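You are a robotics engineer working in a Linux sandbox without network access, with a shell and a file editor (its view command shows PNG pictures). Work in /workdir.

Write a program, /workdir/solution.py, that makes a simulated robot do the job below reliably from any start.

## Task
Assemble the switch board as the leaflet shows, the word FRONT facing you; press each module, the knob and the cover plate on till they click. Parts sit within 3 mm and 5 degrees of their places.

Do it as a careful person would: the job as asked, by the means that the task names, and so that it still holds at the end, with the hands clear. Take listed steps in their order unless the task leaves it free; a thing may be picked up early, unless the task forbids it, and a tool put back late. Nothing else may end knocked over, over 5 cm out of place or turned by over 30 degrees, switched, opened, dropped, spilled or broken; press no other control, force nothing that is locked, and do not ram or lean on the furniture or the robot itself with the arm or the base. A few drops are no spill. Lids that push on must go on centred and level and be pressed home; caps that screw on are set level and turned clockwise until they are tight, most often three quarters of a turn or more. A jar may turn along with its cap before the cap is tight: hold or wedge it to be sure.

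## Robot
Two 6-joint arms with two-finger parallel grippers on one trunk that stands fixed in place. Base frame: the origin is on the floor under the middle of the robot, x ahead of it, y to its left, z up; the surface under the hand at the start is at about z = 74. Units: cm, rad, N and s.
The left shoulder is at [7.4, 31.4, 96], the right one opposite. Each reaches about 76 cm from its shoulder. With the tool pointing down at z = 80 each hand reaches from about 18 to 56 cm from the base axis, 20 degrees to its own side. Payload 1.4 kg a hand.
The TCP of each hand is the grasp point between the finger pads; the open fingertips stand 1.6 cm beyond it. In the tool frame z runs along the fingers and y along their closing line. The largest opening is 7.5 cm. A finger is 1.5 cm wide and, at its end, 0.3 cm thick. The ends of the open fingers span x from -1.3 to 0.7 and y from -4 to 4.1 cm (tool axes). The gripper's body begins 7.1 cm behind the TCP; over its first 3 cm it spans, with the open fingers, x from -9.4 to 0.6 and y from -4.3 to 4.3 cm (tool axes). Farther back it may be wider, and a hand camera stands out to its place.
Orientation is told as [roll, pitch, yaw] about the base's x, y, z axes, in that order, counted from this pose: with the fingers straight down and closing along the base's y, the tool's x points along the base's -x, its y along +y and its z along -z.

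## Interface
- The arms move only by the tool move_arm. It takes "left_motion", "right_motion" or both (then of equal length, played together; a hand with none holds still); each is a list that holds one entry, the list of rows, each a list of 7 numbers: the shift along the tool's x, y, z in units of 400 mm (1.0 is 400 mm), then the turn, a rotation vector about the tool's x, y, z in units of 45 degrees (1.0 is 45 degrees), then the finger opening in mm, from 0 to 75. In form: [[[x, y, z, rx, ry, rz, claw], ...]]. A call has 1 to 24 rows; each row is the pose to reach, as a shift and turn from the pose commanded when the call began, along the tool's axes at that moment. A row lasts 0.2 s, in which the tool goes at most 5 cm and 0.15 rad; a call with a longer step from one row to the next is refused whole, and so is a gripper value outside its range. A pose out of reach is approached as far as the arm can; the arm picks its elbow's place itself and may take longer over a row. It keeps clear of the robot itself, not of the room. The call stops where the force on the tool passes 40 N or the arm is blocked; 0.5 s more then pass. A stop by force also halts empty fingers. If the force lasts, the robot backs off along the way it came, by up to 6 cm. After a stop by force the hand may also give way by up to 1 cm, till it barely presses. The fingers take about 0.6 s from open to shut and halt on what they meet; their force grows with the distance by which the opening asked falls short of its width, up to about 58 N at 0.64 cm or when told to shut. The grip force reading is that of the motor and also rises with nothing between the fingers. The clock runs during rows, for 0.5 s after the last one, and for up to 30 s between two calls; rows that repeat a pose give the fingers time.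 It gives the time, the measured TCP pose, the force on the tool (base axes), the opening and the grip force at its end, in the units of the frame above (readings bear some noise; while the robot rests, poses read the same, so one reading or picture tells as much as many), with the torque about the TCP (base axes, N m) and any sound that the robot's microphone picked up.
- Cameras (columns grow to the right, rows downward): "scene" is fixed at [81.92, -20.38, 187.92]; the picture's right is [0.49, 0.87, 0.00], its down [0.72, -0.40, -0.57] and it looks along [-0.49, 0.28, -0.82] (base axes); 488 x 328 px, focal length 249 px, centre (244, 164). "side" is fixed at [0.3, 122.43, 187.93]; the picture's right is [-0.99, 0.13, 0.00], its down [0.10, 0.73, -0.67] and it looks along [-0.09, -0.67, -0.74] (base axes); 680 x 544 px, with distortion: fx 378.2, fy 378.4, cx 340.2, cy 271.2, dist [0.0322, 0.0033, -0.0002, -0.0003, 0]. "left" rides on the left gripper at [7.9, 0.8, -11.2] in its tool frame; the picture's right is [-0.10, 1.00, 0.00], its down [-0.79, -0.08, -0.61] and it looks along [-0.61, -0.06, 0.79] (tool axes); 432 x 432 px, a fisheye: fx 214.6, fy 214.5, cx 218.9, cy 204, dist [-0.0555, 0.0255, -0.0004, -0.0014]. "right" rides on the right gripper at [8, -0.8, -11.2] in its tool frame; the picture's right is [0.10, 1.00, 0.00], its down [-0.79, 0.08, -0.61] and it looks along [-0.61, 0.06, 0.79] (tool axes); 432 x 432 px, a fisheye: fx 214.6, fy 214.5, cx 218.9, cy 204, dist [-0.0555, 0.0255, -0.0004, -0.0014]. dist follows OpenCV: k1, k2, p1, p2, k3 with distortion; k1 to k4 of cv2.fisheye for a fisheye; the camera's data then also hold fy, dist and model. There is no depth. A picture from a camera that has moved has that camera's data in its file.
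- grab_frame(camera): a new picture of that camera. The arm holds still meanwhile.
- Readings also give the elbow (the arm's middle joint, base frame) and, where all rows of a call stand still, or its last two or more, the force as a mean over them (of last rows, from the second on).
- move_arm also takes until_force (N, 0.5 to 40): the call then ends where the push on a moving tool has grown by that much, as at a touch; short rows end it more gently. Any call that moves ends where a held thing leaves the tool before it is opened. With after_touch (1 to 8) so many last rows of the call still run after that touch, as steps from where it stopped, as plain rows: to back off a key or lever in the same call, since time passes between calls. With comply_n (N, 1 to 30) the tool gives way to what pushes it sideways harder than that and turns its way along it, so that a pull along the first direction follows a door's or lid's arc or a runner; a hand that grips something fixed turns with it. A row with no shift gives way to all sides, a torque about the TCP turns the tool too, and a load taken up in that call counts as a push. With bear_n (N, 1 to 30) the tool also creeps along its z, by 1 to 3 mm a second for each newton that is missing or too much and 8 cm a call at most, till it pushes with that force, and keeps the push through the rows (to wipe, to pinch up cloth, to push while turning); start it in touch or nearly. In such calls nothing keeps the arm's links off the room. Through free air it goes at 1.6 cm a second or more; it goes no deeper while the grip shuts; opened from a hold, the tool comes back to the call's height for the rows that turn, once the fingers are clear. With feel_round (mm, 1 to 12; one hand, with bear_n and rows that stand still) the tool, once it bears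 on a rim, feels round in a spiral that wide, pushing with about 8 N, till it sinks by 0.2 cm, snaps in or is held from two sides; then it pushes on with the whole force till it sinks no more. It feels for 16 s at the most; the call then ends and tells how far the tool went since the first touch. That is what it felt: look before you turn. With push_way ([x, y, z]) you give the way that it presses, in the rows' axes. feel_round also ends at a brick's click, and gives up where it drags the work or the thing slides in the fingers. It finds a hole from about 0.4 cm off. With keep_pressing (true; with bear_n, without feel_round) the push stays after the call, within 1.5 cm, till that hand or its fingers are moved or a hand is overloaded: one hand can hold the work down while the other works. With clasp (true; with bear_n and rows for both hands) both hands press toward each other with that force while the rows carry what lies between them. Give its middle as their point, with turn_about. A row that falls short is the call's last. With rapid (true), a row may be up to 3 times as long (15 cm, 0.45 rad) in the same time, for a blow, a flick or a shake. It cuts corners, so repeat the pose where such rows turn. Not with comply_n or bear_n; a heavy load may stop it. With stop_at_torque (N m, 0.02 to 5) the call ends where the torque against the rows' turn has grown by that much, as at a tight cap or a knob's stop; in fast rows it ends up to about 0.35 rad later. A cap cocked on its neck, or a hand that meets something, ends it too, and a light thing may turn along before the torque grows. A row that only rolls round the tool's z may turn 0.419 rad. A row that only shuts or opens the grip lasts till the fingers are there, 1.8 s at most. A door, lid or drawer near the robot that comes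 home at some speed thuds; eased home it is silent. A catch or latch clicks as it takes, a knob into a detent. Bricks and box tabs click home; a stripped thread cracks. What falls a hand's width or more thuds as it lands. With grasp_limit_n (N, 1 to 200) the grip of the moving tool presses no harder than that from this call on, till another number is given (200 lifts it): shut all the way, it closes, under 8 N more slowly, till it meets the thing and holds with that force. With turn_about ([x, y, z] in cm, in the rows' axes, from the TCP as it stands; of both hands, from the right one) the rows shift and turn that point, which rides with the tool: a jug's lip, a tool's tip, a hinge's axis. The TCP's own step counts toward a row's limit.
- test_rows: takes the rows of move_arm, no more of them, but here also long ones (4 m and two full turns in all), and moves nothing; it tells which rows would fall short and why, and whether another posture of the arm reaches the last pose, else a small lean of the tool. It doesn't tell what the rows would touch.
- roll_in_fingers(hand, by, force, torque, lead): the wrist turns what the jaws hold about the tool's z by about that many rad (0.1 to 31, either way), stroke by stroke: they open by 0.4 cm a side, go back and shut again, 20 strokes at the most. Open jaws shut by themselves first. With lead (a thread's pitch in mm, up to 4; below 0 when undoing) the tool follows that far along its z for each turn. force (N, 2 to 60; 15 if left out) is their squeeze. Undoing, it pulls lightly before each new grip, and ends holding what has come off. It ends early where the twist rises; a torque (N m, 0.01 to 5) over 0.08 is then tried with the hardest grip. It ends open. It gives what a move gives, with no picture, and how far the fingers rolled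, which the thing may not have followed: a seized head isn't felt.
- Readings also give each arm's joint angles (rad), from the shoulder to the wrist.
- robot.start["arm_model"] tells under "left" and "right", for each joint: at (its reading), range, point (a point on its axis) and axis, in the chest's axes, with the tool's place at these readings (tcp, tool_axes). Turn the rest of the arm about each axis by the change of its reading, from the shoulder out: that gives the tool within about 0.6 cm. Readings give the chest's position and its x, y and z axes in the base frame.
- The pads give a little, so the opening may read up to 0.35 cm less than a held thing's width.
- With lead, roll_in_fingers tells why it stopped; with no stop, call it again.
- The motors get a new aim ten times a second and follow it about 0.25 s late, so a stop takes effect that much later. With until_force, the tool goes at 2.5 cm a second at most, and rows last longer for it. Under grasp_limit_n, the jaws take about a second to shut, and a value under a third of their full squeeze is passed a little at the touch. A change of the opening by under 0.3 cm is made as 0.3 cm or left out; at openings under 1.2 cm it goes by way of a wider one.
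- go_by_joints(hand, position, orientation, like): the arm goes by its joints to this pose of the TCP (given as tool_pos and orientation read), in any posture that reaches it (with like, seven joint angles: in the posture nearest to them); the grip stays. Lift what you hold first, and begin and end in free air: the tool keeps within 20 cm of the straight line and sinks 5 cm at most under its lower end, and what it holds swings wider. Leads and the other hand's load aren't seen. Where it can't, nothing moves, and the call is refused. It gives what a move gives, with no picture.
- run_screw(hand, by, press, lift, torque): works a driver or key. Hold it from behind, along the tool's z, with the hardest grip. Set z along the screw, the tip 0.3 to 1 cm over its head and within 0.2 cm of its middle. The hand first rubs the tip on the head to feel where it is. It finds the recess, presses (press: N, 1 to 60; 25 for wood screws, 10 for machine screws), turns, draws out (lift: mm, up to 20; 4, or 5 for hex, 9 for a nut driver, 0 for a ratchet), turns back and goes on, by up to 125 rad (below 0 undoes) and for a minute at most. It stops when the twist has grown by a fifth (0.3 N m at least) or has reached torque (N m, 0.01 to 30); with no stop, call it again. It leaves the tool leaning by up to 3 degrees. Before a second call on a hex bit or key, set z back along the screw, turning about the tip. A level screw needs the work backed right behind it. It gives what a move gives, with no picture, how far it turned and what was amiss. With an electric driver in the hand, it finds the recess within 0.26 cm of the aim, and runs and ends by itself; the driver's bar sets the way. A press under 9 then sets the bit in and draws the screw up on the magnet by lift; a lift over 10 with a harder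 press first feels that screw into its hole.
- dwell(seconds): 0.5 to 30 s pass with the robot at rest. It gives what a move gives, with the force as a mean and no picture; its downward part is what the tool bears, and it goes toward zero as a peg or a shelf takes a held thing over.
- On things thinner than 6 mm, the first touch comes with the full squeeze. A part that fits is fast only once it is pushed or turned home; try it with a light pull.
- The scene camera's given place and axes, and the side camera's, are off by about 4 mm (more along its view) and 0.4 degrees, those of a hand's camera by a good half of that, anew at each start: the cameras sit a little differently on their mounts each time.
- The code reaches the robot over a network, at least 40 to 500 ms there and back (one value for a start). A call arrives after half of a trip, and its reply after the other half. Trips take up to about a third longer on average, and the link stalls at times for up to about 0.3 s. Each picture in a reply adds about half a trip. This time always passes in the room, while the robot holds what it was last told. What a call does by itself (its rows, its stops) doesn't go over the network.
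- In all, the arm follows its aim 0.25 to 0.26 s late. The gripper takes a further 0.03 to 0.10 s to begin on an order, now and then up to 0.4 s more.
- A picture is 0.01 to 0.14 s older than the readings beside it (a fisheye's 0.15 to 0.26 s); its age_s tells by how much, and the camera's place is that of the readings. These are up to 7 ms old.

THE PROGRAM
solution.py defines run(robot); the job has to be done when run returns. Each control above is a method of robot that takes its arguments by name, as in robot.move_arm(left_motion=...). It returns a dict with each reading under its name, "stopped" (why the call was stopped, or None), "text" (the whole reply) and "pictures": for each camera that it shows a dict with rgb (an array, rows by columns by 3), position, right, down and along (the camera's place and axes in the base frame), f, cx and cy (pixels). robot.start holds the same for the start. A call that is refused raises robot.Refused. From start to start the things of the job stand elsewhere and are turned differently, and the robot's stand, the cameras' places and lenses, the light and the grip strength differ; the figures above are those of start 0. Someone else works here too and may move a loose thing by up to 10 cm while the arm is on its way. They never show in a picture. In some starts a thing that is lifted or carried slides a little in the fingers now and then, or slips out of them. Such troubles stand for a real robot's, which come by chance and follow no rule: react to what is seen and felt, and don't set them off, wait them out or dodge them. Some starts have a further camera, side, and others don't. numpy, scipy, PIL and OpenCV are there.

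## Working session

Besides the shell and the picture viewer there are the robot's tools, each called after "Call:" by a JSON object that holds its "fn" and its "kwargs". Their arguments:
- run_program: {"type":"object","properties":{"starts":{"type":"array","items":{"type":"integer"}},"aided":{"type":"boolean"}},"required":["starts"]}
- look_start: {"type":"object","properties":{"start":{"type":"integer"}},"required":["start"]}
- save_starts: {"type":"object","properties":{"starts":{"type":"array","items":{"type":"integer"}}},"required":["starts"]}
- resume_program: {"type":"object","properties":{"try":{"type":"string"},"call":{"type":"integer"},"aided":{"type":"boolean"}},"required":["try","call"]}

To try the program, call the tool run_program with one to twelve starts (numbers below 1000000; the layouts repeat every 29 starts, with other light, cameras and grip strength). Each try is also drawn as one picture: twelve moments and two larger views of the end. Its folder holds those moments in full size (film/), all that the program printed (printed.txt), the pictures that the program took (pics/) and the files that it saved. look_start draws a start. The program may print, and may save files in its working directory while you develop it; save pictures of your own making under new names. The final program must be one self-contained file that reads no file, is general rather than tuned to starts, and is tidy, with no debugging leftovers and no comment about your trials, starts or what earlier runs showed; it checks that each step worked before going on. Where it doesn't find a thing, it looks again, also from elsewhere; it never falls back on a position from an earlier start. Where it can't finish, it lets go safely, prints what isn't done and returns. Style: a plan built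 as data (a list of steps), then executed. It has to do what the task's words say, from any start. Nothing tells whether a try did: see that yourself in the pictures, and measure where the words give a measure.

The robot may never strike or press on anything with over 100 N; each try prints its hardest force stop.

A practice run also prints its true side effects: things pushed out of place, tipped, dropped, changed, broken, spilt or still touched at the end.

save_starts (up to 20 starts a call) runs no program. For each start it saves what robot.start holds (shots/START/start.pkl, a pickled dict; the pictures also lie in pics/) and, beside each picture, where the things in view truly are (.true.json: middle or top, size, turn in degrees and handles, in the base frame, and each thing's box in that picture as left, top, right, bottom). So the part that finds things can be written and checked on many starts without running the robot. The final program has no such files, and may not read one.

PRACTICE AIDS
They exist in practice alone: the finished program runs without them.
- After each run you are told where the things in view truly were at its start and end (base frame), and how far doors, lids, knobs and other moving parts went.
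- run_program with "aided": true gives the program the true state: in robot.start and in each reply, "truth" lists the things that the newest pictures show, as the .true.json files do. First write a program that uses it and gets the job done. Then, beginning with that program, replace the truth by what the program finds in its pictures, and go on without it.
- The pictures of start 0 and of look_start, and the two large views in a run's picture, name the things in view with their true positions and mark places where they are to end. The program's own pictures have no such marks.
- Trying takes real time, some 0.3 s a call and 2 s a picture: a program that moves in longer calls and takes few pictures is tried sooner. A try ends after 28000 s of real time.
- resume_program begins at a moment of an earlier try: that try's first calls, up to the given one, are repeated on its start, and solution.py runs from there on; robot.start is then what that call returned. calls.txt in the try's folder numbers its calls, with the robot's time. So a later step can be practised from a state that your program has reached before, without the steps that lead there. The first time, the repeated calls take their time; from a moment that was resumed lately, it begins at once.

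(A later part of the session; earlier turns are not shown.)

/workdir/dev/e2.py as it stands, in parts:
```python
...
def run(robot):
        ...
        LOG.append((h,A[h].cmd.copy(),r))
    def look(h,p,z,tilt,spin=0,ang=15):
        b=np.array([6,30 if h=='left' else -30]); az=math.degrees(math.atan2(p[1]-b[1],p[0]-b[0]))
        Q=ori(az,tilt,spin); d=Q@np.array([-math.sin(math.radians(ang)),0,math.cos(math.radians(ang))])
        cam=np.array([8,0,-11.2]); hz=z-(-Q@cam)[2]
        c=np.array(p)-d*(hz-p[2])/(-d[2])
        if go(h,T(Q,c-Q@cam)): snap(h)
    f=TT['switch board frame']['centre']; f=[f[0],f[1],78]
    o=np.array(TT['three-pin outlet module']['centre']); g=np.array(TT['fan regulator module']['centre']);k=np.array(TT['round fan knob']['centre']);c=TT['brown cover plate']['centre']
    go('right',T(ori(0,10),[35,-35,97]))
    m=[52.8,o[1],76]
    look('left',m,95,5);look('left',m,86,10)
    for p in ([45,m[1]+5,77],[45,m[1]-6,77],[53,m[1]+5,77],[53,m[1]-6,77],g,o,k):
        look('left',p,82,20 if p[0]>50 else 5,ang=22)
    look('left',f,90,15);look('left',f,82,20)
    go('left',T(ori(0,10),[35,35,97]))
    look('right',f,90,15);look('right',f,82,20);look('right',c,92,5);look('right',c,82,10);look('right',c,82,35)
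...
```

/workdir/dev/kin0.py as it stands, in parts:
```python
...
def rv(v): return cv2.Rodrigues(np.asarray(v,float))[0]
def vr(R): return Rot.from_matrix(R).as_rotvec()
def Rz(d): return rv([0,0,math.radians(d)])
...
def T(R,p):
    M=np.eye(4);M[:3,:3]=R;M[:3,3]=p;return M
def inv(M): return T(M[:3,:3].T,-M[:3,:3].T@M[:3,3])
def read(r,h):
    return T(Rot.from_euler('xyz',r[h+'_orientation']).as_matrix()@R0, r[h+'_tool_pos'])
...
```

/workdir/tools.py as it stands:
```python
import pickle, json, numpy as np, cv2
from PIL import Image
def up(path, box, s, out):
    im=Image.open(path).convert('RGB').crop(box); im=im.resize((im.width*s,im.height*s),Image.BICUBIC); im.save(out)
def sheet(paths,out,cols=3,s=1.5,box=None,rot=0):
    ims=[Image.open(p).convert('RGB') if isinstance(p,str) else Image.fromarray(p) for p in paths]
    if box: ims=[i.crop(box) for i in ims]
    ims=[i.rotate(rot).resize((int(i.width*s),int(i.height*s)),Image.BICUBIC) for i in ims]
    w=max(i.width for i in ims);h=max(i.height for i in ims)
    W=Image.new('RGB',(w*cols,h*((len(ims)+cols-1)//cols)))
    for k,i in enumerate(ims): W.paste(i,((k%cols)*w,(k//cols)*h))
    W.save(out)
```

View /workdir/v/a.png

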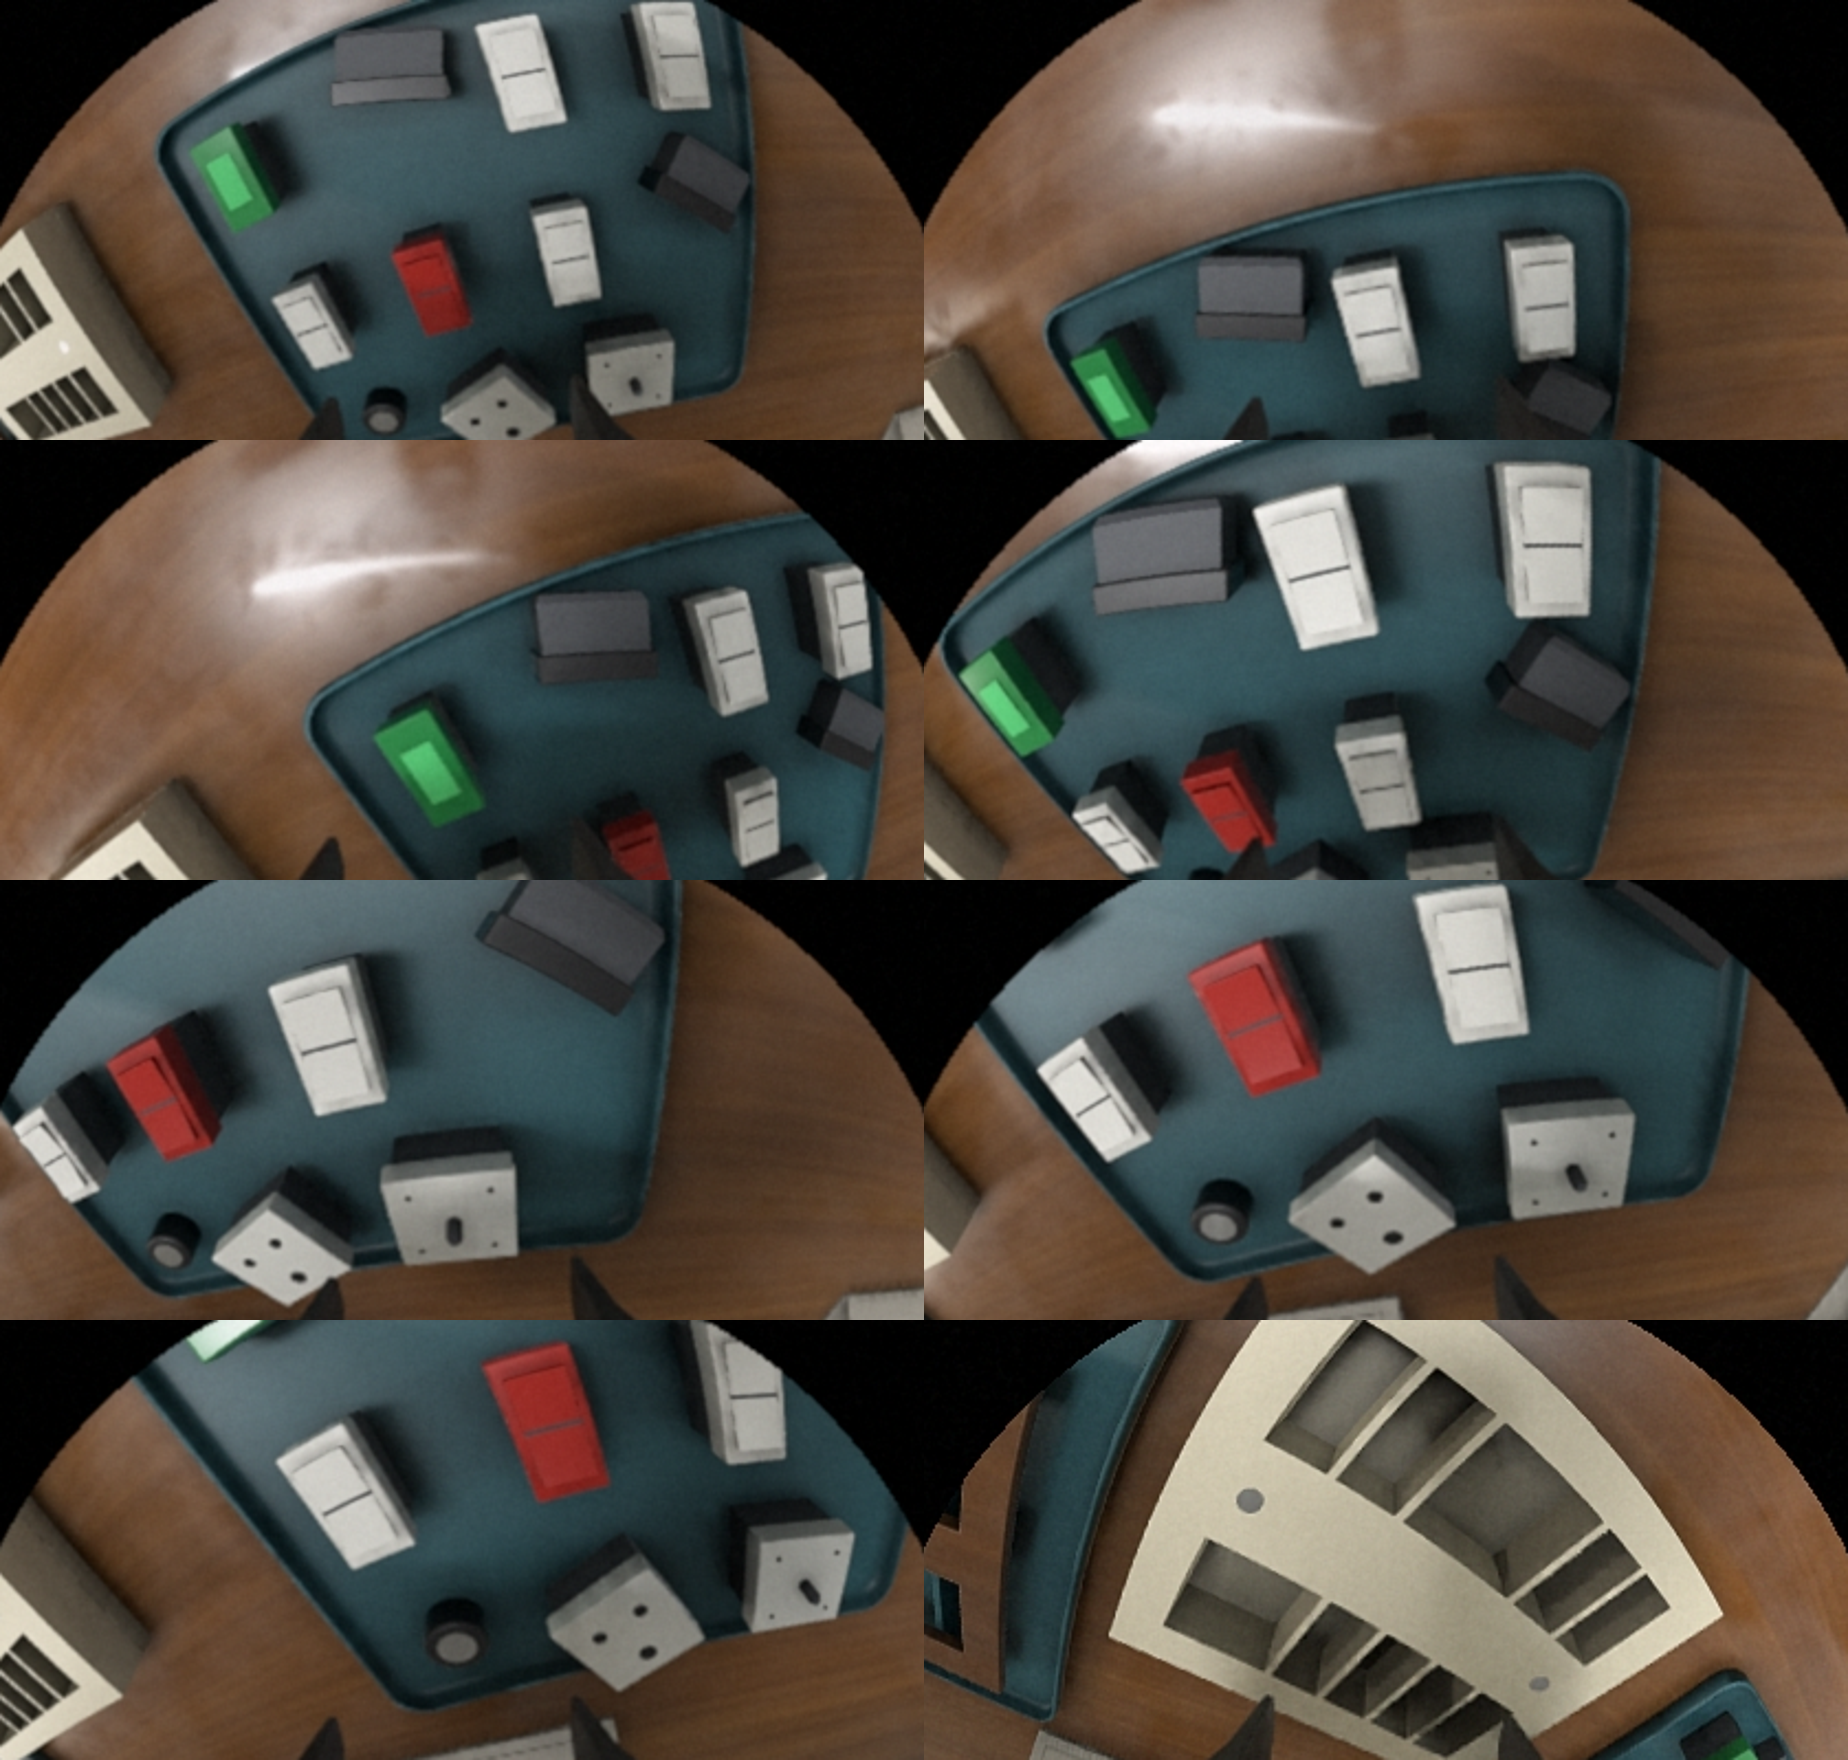

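View /workdir/v/b.png

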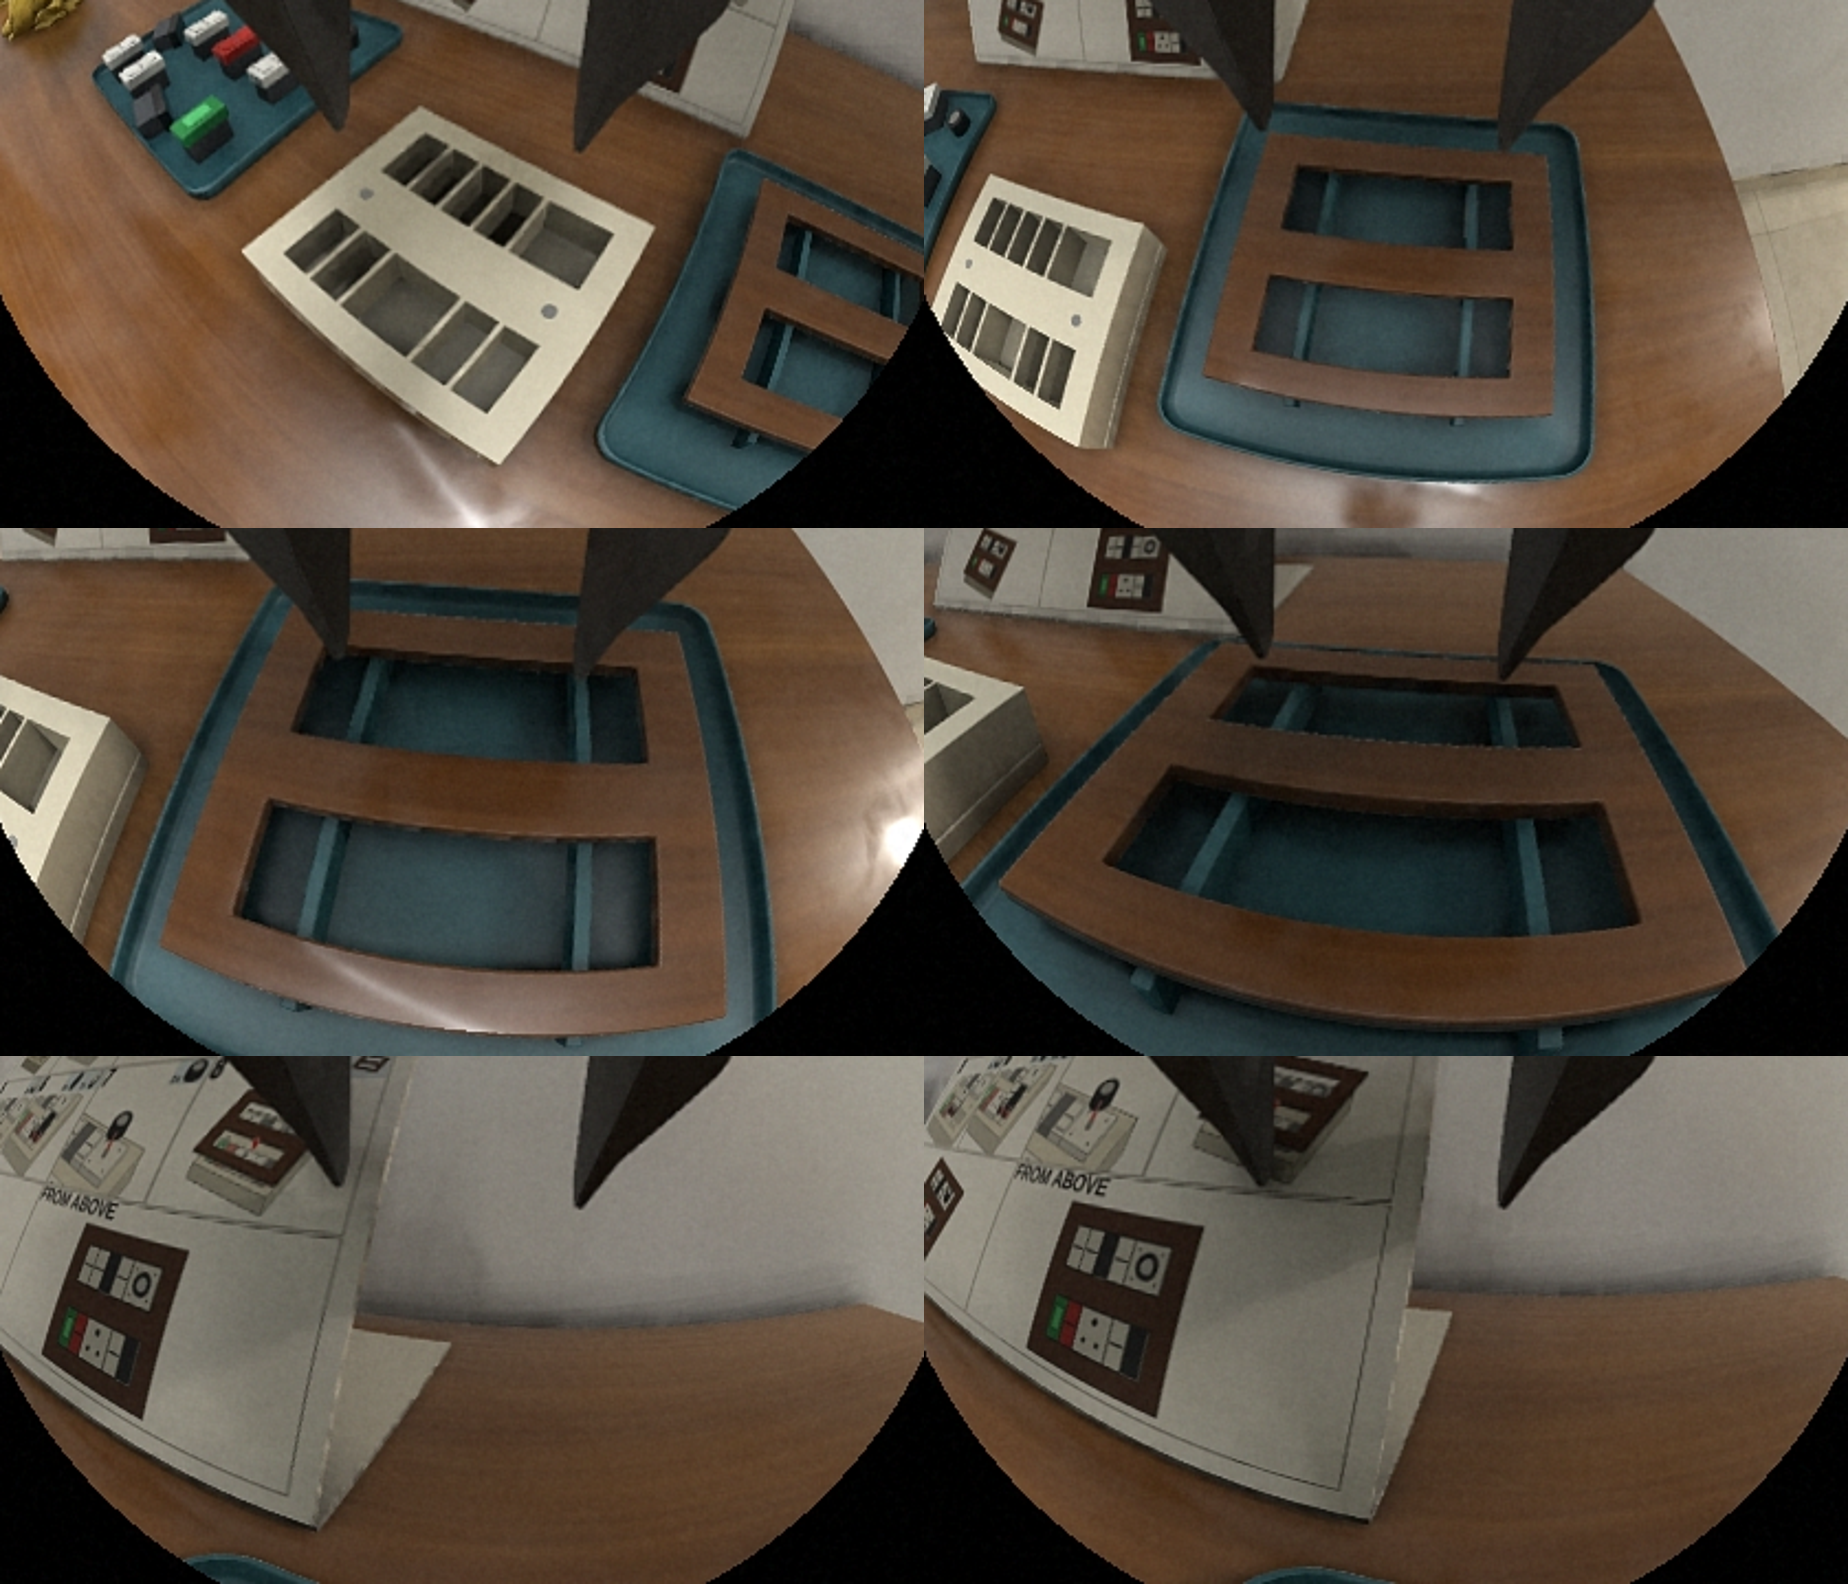

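```bash
cd /workdir; python3 -c "
from tools import *
import glob
P=sorted(glob.glob('runs/005_start3/pics/0[0-9][0-9]*.png'))[4:]
Q=sorted(glob.glob('runs/005_start0/pics/0[0-9][0-9]*.png'))[4:]
sheet([P[i] for i in (0,3,4,5)]+[Q[i] for i in (5,7)],'v/a.png',2,2.2,box=(10,0,430,200))
"
python3 - <<'E'
exec(open('/workdir/dev/kin0.py').read())
S,L=pickle.load(open('/workdir/runs/005_start13/log.pkl','rb'))
h,c,r=L[9]; print(r.keys()); print(r['text'][:300]); print(r['truth'][0])
for h,c,r in (L[0],L[9]):
    p=r['pictures'][h]; C=T(np.array([p['right'],p['down'],p['along']]).T,p['position'])
    if h+'_tool_pos' in r: print(inv(read(r,h))@C)
# frame measure
p=L[8][2]['pictures']['right']
K=np.array([[p['f'],0,p['cx']],[0,p['fy'],p['cy']],[0,0,1]])
def U(x,y): return (430-x/2.2-.5,240-y/2.2-.5)
def und(pts): return cv2.fisheye.undistortPoints(np.array([[U(*q) for q in pts]]),K,p['dist'])[0]
o=und([(242,250),(499,464),(655,226),(420,106)])
ok,r_,t_=cv2.solvePnP(np.array([[-8.5,-7.6,0],[8.5,-7.6,0],[8.5,7.6,0],[-8.5,7.6,0]]),o,np.eye(3),None,flags=cv2.SOLVEPNP_IPPE)
M=inv(T(rv(r_[:,0]),t_[:,0])); print(M)
for q in [(284,255),(488,413),(538,346),(338,210),(383,171),(580,288),(614,234),(425,134),(366,193),(549,312)]:
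    d=M[:3,:3]@np.r_[und([q])[0],1]; print(M[:3,3]-d*M[2,3]/d[2])
C=T(np.array([p['right'],p['down'],p['along']]).T,p['position']); W=T(Rz(-95),[46.9,-7,78])@M; print(W[:3,3]-C[:3,3],np.degrees(vr(W[:3,:3]@C[:3,:3].T)))
E
```

```text
dict_keys(['stopped', 'text', 'taken', 'truth', 'pictures'])
taken
{'name': 'switch board frame', 'centre': [46.9, -7.0, 76.0], 'size': [17.0, 15.2, 4.0], 'yaw': -95.0, 'tilt': 0, 'foot_top_z': [74.0, 78.0]}
[[-0.797 -0.375 -0.473  8.068]
 [-0.604  0.493  0.627 -9.548]
 [-0.002  0.785 -0.619 21.065]
 [ 0.     0.     0.     1.   ]]
[-6.448 -6.005  0.   ]
[ 6.667 -5.898  0.   ]
[ 6.581 -1.887  0.   ]
[-6.419 -1.889  0.   ]
[-6.455  1.856  0.   ]
[6.646 1.922 0.   ]
[6.65  5.856 0.   ]
[-6.512  5.76   0.   ]
[-6.061  0.021  0.   ]
[ 6.037 -0.067  0.   ]
[-0.275 -0.595  0.315] [ 0.158  1.767 -2.273]
```

View /workdir/v/a.png

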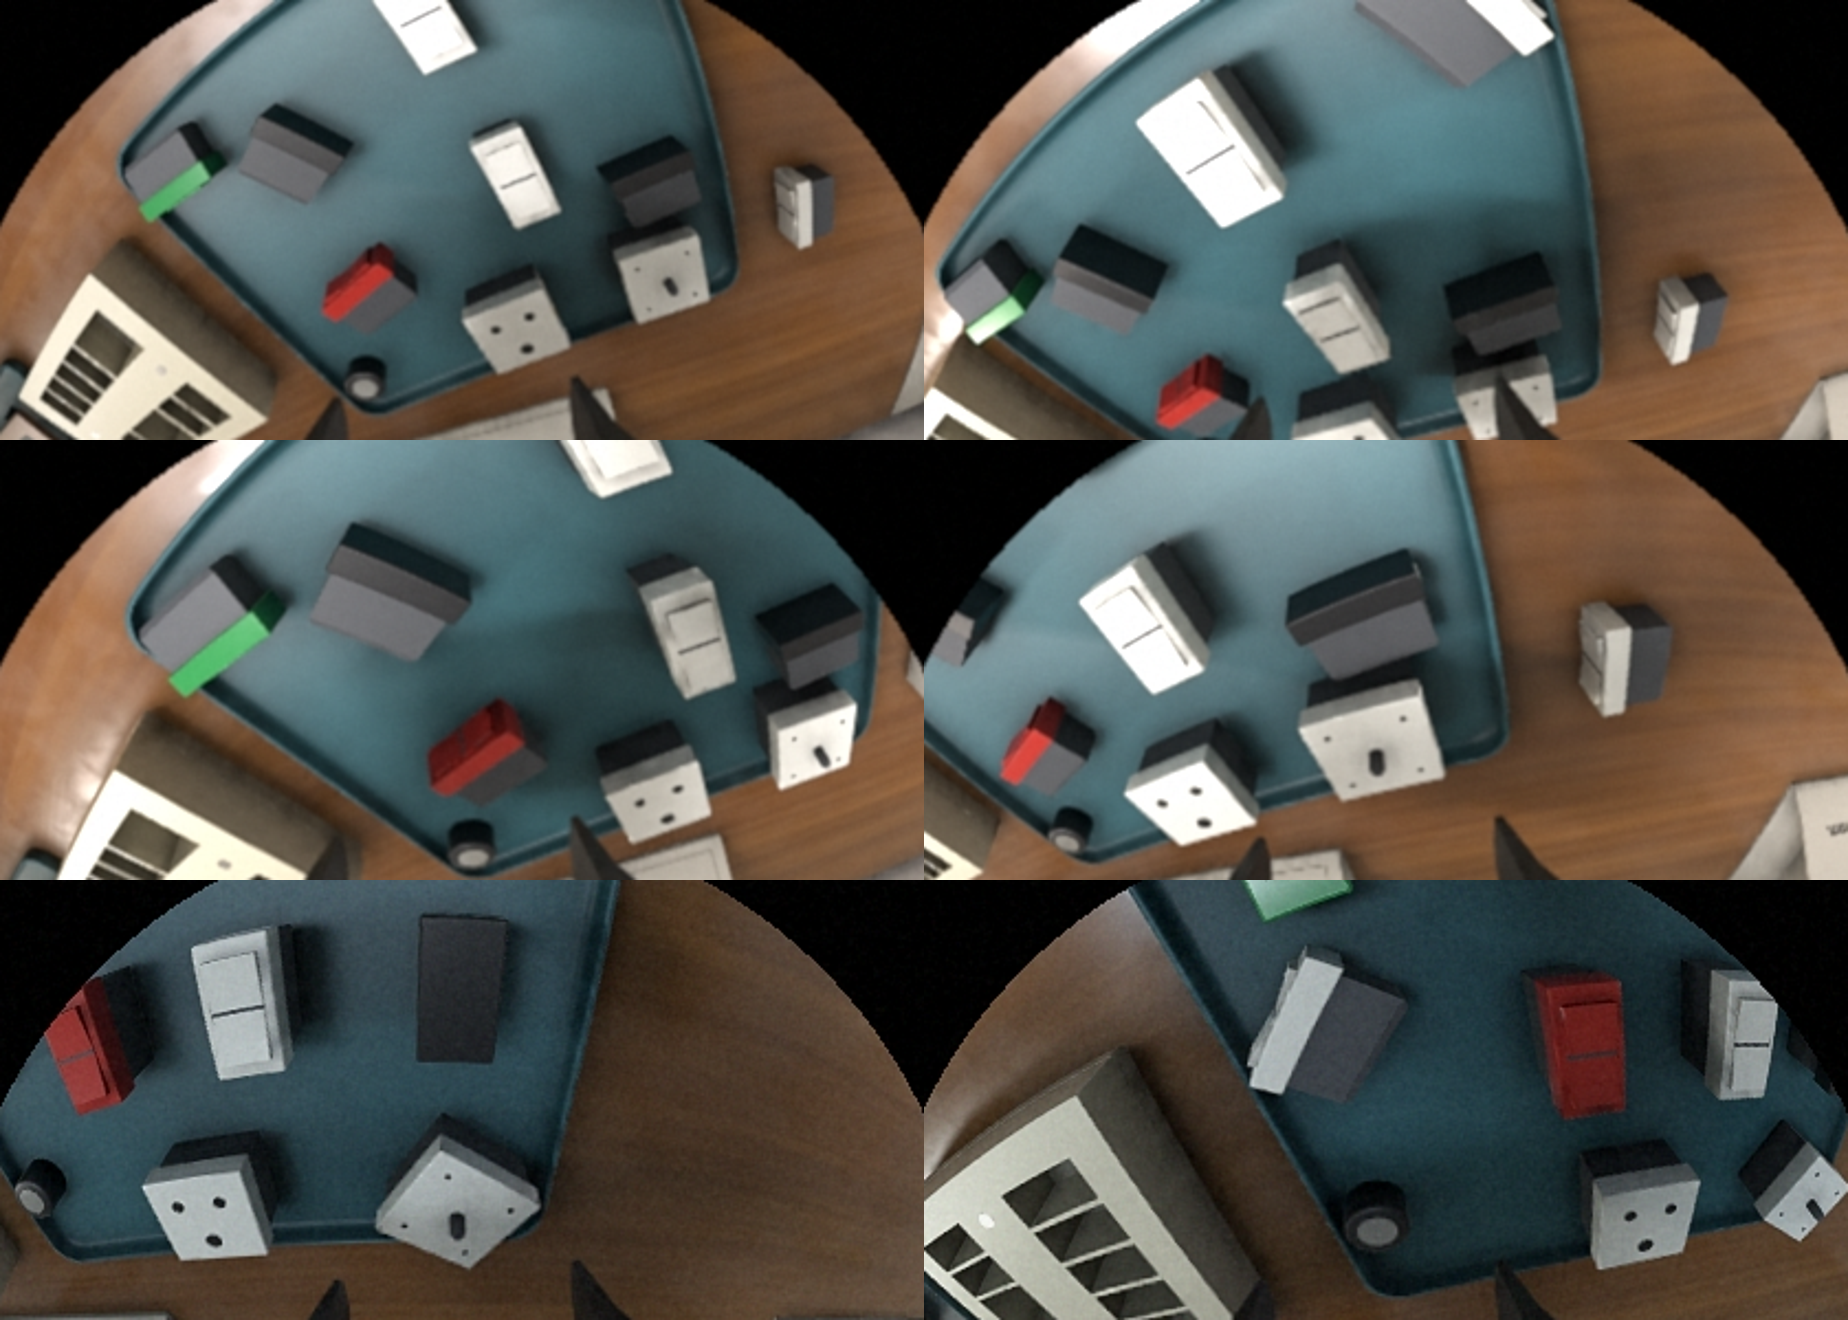

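```bash
cd /workdir; mkdir -p src; cat > src/a_geometry.py <<'E'
import math
from collections import namedtuple

import cv2
import numpy as np
from scipy.spatial.transform import Rotation

# ---------------------------------------------------------------- geometry (cm, degrees)

X, Y, Z = np.eye(3)
FINGERS_DOWN = np.diag([-1.0, 1.0, -1.0])


def turn(vector):
    """The rotation matrix of a rotation vector (rad)."""
    return cv2.Rodrigues(np.asarray(vector, float))[0]


def turn_vector(rotation):
    return Rotation.from_matrix(rotation).as_rotvec()


def about(axis, degrees):
    return turn(np.asarray(axis) * math.radians(degrees))


def pose(rotation=None, place=(0, 0, 0)):
    matrix = np.eye(4)
    if rotation is not None:
        matrix[:3, :3] = rotation
    matrix[:3, 3] = place
    return matrix


def inverse(matrix):
    return pose(matrix[:3, :3].T, -matrix[:3, :3].T @ matrix[:3, 3])


def apply(matrix, points):
    return np.asarray(points, float) @ matrix[:3, :3].T + matrix[:3, 3]


def shifted(matrix, shift):
    return pose(matrix[:3, :3], matrix[:3, 3] + shift)


def turned(matrix, rotation, pivot):
    """A pose after a rotation about a point."""
    return pose(rotation @ matrix[:3, :3], pivot + rotation @ (matrix[:3, 3] - pivot))


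def blend(a, b, share):
    rotation = turn(turn_vector(b[:3, :3] @ a[:3, :3].T) * share) @ a[:3, :3]
    return pose(rotation, a[:3, 3] + share * (b[:3, 3] - a[:3, 3]))


def apart(a, b):
    """Distance and angle between two poses."""
    angle = np.linalg.norm(turn_vector(a[:3, :3].T @ b[:3, :3]))
    return float(np.linalg.norm(a[:3, 3] - b[:3, 3])), math.degrees(angle)


def heading(vector):
    return math.degrees(math.atan2(vector[1], vector[0]))


def wrap(degrees, period=360):
    return (degrees + period / 2) % period - period / 2


def unit(vectors):
    return vectors / np.maximum(np.linalg.norm(vectors, axis=-1, keepdims=True), 1e-9)


def reach2d(a, b):
    return math.hypot(a[0] - b[0], a[1] - b[1])

E
cat > dev/shape0.py <<'E'
WHITE, RED, GREEN, DARK, TEAL, WOOD, CREAM, HOLE, GROUND = range(9)
Solid = namedtuple("Solid", "low high paint round")


def box(width, length, bottom, top, paint, x=0.0, y=0.0):
    return Solid((x - width / 2, y - length / 2, bottom), (x + width / 2, y + length / 2, top), paint, False)


def disc(diameter, bottom, top, paint, x=0.0, y=0.0):
    return box(diameter, diameter, bottom, top, paint, x, y)._replace(round=True)


class Shape:
    """A rigid thing made of boxes and upright cylinders, with points along its edges."""

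    def __init__(self, solids, spacing=0.25, counts=None):
        self.solids = solids
        self.low = np.array([s.low for s in solids], float)
        self.high = np.array([s.high for s in solids], float)
        self.paint = np.array([s.paint for s in solids])
        self.round = np.array([s.round for s in solids])
        self.bounds = np.array([self.low.min(0), self.high.max(0)])
        self.middle = self.bounds.mean(0)
        self.radius = np.linalg.norm(self.bounds[1] - self.middle)
        points, tangents, owner = [], [], []
        self.counts=[]
        for index, (low, high) in enumerate(zip(self.low, self.high)):
            levels = (high[2],) if high[2] - low[2] < 0.05 else (low[2], high[2])
            if self.round[index]:
                radius = (high[0] - low[0]) / 2
                n=max(8, int(7 * radius / spacing)) if counts is None else counts[len(self.counts)]; self.counts.append(n)
                angles = np.linspace(0, 2 * math.pi, n, endpoint=False)
                ring = np.c_[np.cos(angles), np.sin(angles), 0 * angles]
                for level in levels:
                    points += list(radius * ring + [*(low + high)[:2] / 2, level])
                    tangents += list(np.cross(Z, ring))
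            else:
                for axis in range(len(levels) + 1):
                    count = max(1, int((high[axis] - low[axis]) / spacing)) if counts is None else counts[len(self.counts)]; self.counts.append(count)
                    margin = min(0.12, (high[axis] - low[axis]) / 3)
                    spans = [(low[0], high[0]), (low[1], high[1]), levels]
                    spans[axis] = np.linspace(low[axis] + margin, high[axis] - margin, count)
                    line = np.stack(np.meshgrid(*spans), -1).reshape(-1, 3)
                    points += list(line)
                    tangents += [np.eye(3)[axis]] * len(line)
            owner += [index] * (len(points) - len(owner))
        self.points, self.tangents, self.owner = np.array(points), np.array(tangents), np.array(owner)

    def cast(self, origin, rays):
        """Where rays first meet the shape: distance, solid and the axis of the face."""
        rays = np.where(np.abs(rays) < 1e-9, 1e-9, rays)
        a = (self.low - origin) / rays[:, None]
        b = (self.high - origin) / rays[:, None]
        enter, leave = np.minimum(a, b), np.maximum(a, b)
        for index in np.flatnonzero(self.round):
            offset = (origin - (self.low[index] + self.high[index]) / 2)[:2]
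            radius = (self.high[index, 0] - self.low[index, 0]) / 2
            square, along = (rays[:, :2] ** 2).sum(1), rays[:, :2] @ offset
            root = along ** 2 - square * (offset @ offset - radius ** 2)
            half = np.where(root > 0, np.sqrt(np.abs(root)), -1.0)
            enter[:, index, :2] = ((-along - half) / square)[:, None]
            leave[:, index, :2] = ((-along + half) / square)[:, None]
        near = enter.max(2)
        near = np.where((near < leave.min(2)) & (near > 0), near, np.inf)
        solid = near.argmin(1)
        rows = np.arange(len(rays))
        return near[rows, solid], solid, enter[rows, solid].argmax(1)

G=dict(hw=2.2,hl=4.5,bw=1.8,bl=3.8,bh=2.3,top=3.3,rw=1.6,rl=3.2,dw=4.4,dl=4.5,dbw=4.0,dbl=3.8,pitch=2.25,sw=1.9,sl=3.95,row=3.88,dsw=4.15,
       screw=6.05,dot=1.4,doty=1.4,ey=1.05,ed=.75,py=-.75,px=.95,pd=.6,shaft=.55,kd=2.7,kh=1.7,kg=1.7,ww=13.7,wl=4.7,wrow=3.88,cw=18.8,cl=17.)
def make(kind,g,counts=None):
    g=type('g',(),g)
    if kind in('white','red','green','black'):
        p={'white':WHITE,'red':RED,'green':GREEN,'black':DARK}[kind]
        s=[box(g.bw,g.bl,0,g.bh,DARK),box(g.hw,g.hl,g.bh,g.top,p)]
    elif kind in('outlet','regulator'):
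        s=[box(g.dbw,g.dbl,0,g.bh,DARK),box(g.dw,g.dl,g.bh,g.top,WHITE)]
        if kind=='outlet': s+=[disc(g.ed,g.top,g.top+.01,DARK,0,g.ey)]+[disc(g.pd,g.top,g.top+.01,DARK,x,g.py) for x in(-g.px,g.px)]
        else: s+=[disc(g.shaft,g.top,4.3,DARK)]
    elif kind=='knob': s=[disc(g.kd,0,g.kh,DARK),disc(g.kg,g.kh,g.kh+.01,WHITE)]
    elif kind=='frame':
        s=[box(17,15.2,0,4,CREAM)]+[box(g.sw if w==1 else g.dsw,g.sl,4,4.01,HOLE,x*g.pitch,y*g.row) for x,y,w in
           [(-2.5,1,1),(-1.5,1,1),(-.5,1,1),(.5,1,1),(2,1,2),(-2.5,-1,1),(-1.5,-1,1),(0,-1,2),(1.5,-1,1),(2.5,-1,1)]]
    elif kind=='cover':
        e=(g.cw-g.ww)/2; o=g.wrow+g.wl/2
        s=[box(e,g.cl,0,.8,WOOD,x*(g.ww+e)/2) for x in(-1,1)]+[box(g.ww,g.cl/2-o,0,.8,WOOD,0,y*(g.cl/2+o)/2) for y in(-1,1)]+[box(g.ww,2*g.wrow-g.wl,0,.8,WOOD)]
    return Shape(s,.4 if kind in('frame','cover') else .25,counts)
E
cat > dev/fit0.py <<'E'
class View:
    def __init__(s,pic):
        s.rgb=pic['rgb']; s.f=np.array([pic['f'],pic['fy']]); s.c=np.array([pic['cx'],pic['cy']]); s.k=pic['dist']
        U,_,V=np.linalg.svd(np.array([pic['right'],pic['down'],pic['along']]).T)
        s.read=pose(U@V,pic['position']); s.camera=s.read.copy()
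        s.image=cv2.GaussianBlur(s.rgb.astype(np.float32),(0,0),.6)
        yy,xx=np.mgrid[:432,:432]
        s.free=((np.hypot(xx-s.c[0],yy-s.c[1])<205)&(yy<166)&(yy>2)).astype(np.float32)
        L=np.log(s.image+8); r=L[...,0]-L[...,1]; b=L[...,2]-L[...,1]; i=L.mean(2)
        M=[(0,0,5.2,.08,.08,.35),(1.2,0,4,.35,.15,.6),(-.8,-.55,4.6,.3,.2,.6),(0,.06,3.9,.1,.1,.55),(-.45,.1,4.2,.17,.08,.6),(.38,-.4,4.3,.12,.17,.5),(.03,-.15,5.1,.07,.09,.5),(.05,-.2,4.2,.08,.1,.6)]
        P=np.stack([np.exp(-.5*(((r-m[0])/m[3])**2+((b-m[1])/m[4])**2+((i-m[2])/m[5])**2))/(m[3]*m[4]*m[5])+1e-3 for m in M],-1)
        P/=P.max(2,keepdims=True); s.odds=np.dstack([P,np.maximum(P[...,TEAL],P[...,WOOD])]).astype(np.float32)
    def project(s,P):
        r=np.hypot(P[...,0],P[...,1])+1e-9; t=np.arctan2(r,P[...,2]); t2=t*t
        return P[...,:2]*(t*(1+t2*(s.k[0]+t2*(s.k[1]+t2*(s.k[2]+t2*s.k[3]))))/r)[...,None]*s.f+s.c
    def rays(s,uv):
        d=(uv-s.c)/s.f; td=np.linalg.norm(d,axis=-1)+1e-9; t=td.copy()
        for _ in range(5): t2=t*t; t=td/(1+t2*(s.k[0]+t2*(s.k[1]+t2*(s.k[2]+t2*s.k[3]))))
        return np.concatenate([d*(np.sin(t)/td)[...,None],np.cos(t)[...,None]],-1)
def sample(img,uv): return cv2.remap(img,uv[...,0].astype(np.float32),uv[...,1].astype(np.float32),cv2.INTER_LINEAR)
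class Thing:
    def __init__(s,kind,M,shape=None): s.kind=kind;s.pose=M;s.shape=shape or make(kind,G); s.ref=M.copy()
def cast(things,C,rays):
    n=len(rays); d=np.full(n,np.inf); who=np.full(n,-1); paint=np.full(n,GROUND); face=np.full(n,-1); sol=np.full(n,-1)
    for k,t in enumerate(things):
        M=inverse(t.pose)@C; R=rays@M[:3,:3].T; o=t.shape.middle-M[:3,3]
        idx=np.flatnonzero((o@o-(R@o)**2<t.shape.radius**2))
        if not len(idx): continue
        a,so,fa=t.shape.cast(M[:3,3],R[idx]); m=a<d[idx]; j=idx[m]
        d[j]=a[m];who[j]=k;paint[j]=t.shape.paint[so[m]];face[j]=fa[m];sol[j]=so[m]
    return d,who,paint,face,sol
def edges(v,things,k):
    t=things[k]; M=inverse(v.camera)@t.pose; P=apply(M,t.shape.points); uv=v.project(P)
    idx=np.flatnonzero(sample(v.free,uv[None])[0]>.99)
    if len(idx)==0: return None
    P=P[idx];uv=uv[idx]; tg=unit(v.project(P+.01*t.shape.tangents[idx]@M[:3,:3].T)-uv); n=np.c_[tg[:,1],-tg[:,0]]
    N=len(idx); R=np.vstack([unit(P),v.rays(uv-n*1.3),v.rays(uv+n*1.3)])
    d,who,paint,face,sol=[a.reshape(3,N) for a in cast(things,v.camera,R)]
    ok=(d[0]>np.linalg.norm(P,axis=1)-.06)&((paint[1]!=paint[2])|(face[1]!=face[2]))&((who[1]==k)|(who[2]==k))
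    ok&=(paint[1]!=paint[2])|(np.isin(paint[1],(DARK,CREAM,WHITE,RED,GREEN))&((face[1]==2)|(face[2]==2))&(sol[1]==sol[2]))
    return idx[ok],uv[ok],n[ok],paint[1][ok],paint[2][ok]
def search(v,uv,n,pa,pb,L):
    ts=np.arange(-L-2,L+2.01,.5); Q=uv[:,None]+n[:,None]*ts[None,:,None]; tg=np.c_[-n[:,1],n[:,0]][:,None]
    I=sum(sample(v.image,Q+tg*a) for a in(-1.2,0,1.2))/3
    g=np.linalg.norm(I[:,6:-2]-I[:,2:-6],axis=2)
    Qi=np.clip(np.rint(Q).astype(int),0,431)
    A=v.odds[Qi[:,:-8,1],Qi[:,:-8,0],pa[:,None]];B=v.odds[Qi[:,8:,1],Qi[:,8:,0],pb[:,None]]
    t=ts[4:-4]; peak=np.zeros(g.shape,bool); peak[:,1:-1]=(g[:,1:-1]>=g[:,:-2])&(g[:,1:-1]>g[:,2:])
    sc=peak*g/(g+15)*(.15+A)*(.15+B)*np.exp(-.5*(t/L)**2)
    j=np.clip(sc.argmax(1),1,len(t)-2); r=np.arange(len(uv))
    a,b,c=g[r,j-1],g[r,j],g[r,j+1]
    return t[j]+.5*np.clip(.5*(a-c)/np.minimum(a-2*b+c,-1e-6),-1,1),sc[r,j]
def step6(M,x,piv): return shifted(turned(M,turn(x[3:]),piv),x[:3])
def fit(v,things,Ls=(12,12,8,6,4,3,2.5,2.5),sig=(.06,.06,.03,.003,.003,.006),csig=(1,1,1,.08,.08,.08)):
    for L in Ls:
        obs=[]
        for k,t in enumerate(things):
            e=edges(v,things,k)
            if e is None or len(e[0])<3: continue
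            off,w=search(v,*e[1:],L); obs.append((k,e[0],e[1]+e[2]*off[:,None],e[2],w))
        for it in range(3):
            n=6+6*len(things); H=np.zeros((n,n)); b=np.zeros(n)
            def prior(o,M,ref,sg):
                x=np.r_[M[:3,3]-ref[:3,3],turn_vector(M[:3,:3]@ref[:3,:3].T)]; W=1/np.array(sg)**2
                H[o:o+6,o:o+6]+=np.diag(W); b[o:o+6]-=W*x
            prior(0,v.camera,v.read,csig)
            for k,t in enumerate(things): prior(6+6*k,t.pose,t.ref,sig)
            Ci=inverse(v.camera); res=[]
            for k,idx,q,nn,w in obs:
                t=things[k]; Pw=apply(t.pose,t.shape.points[idx]); Pc=apply(Ci,Pw); uv=v.project(Pc)
                g=np.stack([((v.project(Pc+1e-3*a)-uv)*nn).sum(1)*1e3 for a in np.eye(3)],1)@Ci[:3,:3]
                r=((q-uv)*nn).sum(1); s_=max(.6,L/4); W=w/(1+(r/s_)**2)**2/s_**2*.5
                J=np.c_[-g,-np.cross(Pw-v.camera[:3,3],g),g,np.cross(Pw-t.pose[:3,3],g)]; ii=np.r_[0:6,6+6*k:12+6*k]
                H[np.ix_(ii,ii)]+=J.T@(J*W[:,None]); b[ii]+=J.T@(W*r); res.append(r)
            x=np.linalg.solve(H,b); v.camera=step6(v.camera,x[:6],v.camera[:3,3])
            for k,t in enumerate(things): t.pose=step6(t.pose,x[6+6*k:12+6*k],t.pose[:3,3])
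    return obs,(np.concatenate(res) if res else np.zeros(1))
def draw(v,things,s=3,h=240):
    im=cv2.resize(v.rgb[:h],None,fx=s,fy=s,interpolation=cv2.INTER_CUBIC)
    for k in range(len(things)):
        e=edges(v,things,k)
        if e is None: continue
        for p in e[1]: cv2.circle(im,tuple(np.rint((p+.5)*s-.5).astype(int)),1,(255,0,255),-1)
    return im
NAMES={'switch board frame':'frame','white switch module':'white','black blank module':'black','fan regulator module':'regulator','green pilot light module':'green','red switch module':'red','three-pin outlet module':'outlet','round fan knob':'knob','brown cover plate':'cover'}
def from_truth(tr,sign=1):
    out=[]
    for t in tr:
        if t['name'] in NAMES:
            R=about(Z,t['yaw'])@about(Y,sign*t['tilt']); th=Thing(NAMES[t['name']],pose(R,np.array(t['centre'])-R[:,2]*t['size'][2]/2)); th.t=t; out.append(th)
    return out
E
cat > /tmp/t.py <<'E'
import pickle,sys,time
for f in ('src/a_geometry.py','dev/shape0.py','dev/fit0.py'): exec(open(f).read())
from tools import sheet
np.set_printoptions(suppress=True,precision=2,linewidth=200)
S,L=pickle.load(open('runs/005_start3/log.pkl','rb'))
ims=[]
for i in (0,1,3,5):
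    h,c,r=L[i]; v=View(r['pictures'][h]); th=from_truth(S['truth']); ims.append(draw(v,th,2,200))
    t=time.time();o,res=fit(v,th);print(time.time()-t,np.median(abs(res))); ims.append(draw(v,th,2,200))
sheet(ims,'v/a.png',2,1)
E
python3 /tmp/t.py
```

```text
0.15127253532409668 1.161378672588849
0.06836342811584473 0.9608314630643153
0.14516258239746094 0.8413390014500057
0.13121390342712402 0.5732353926746199
```

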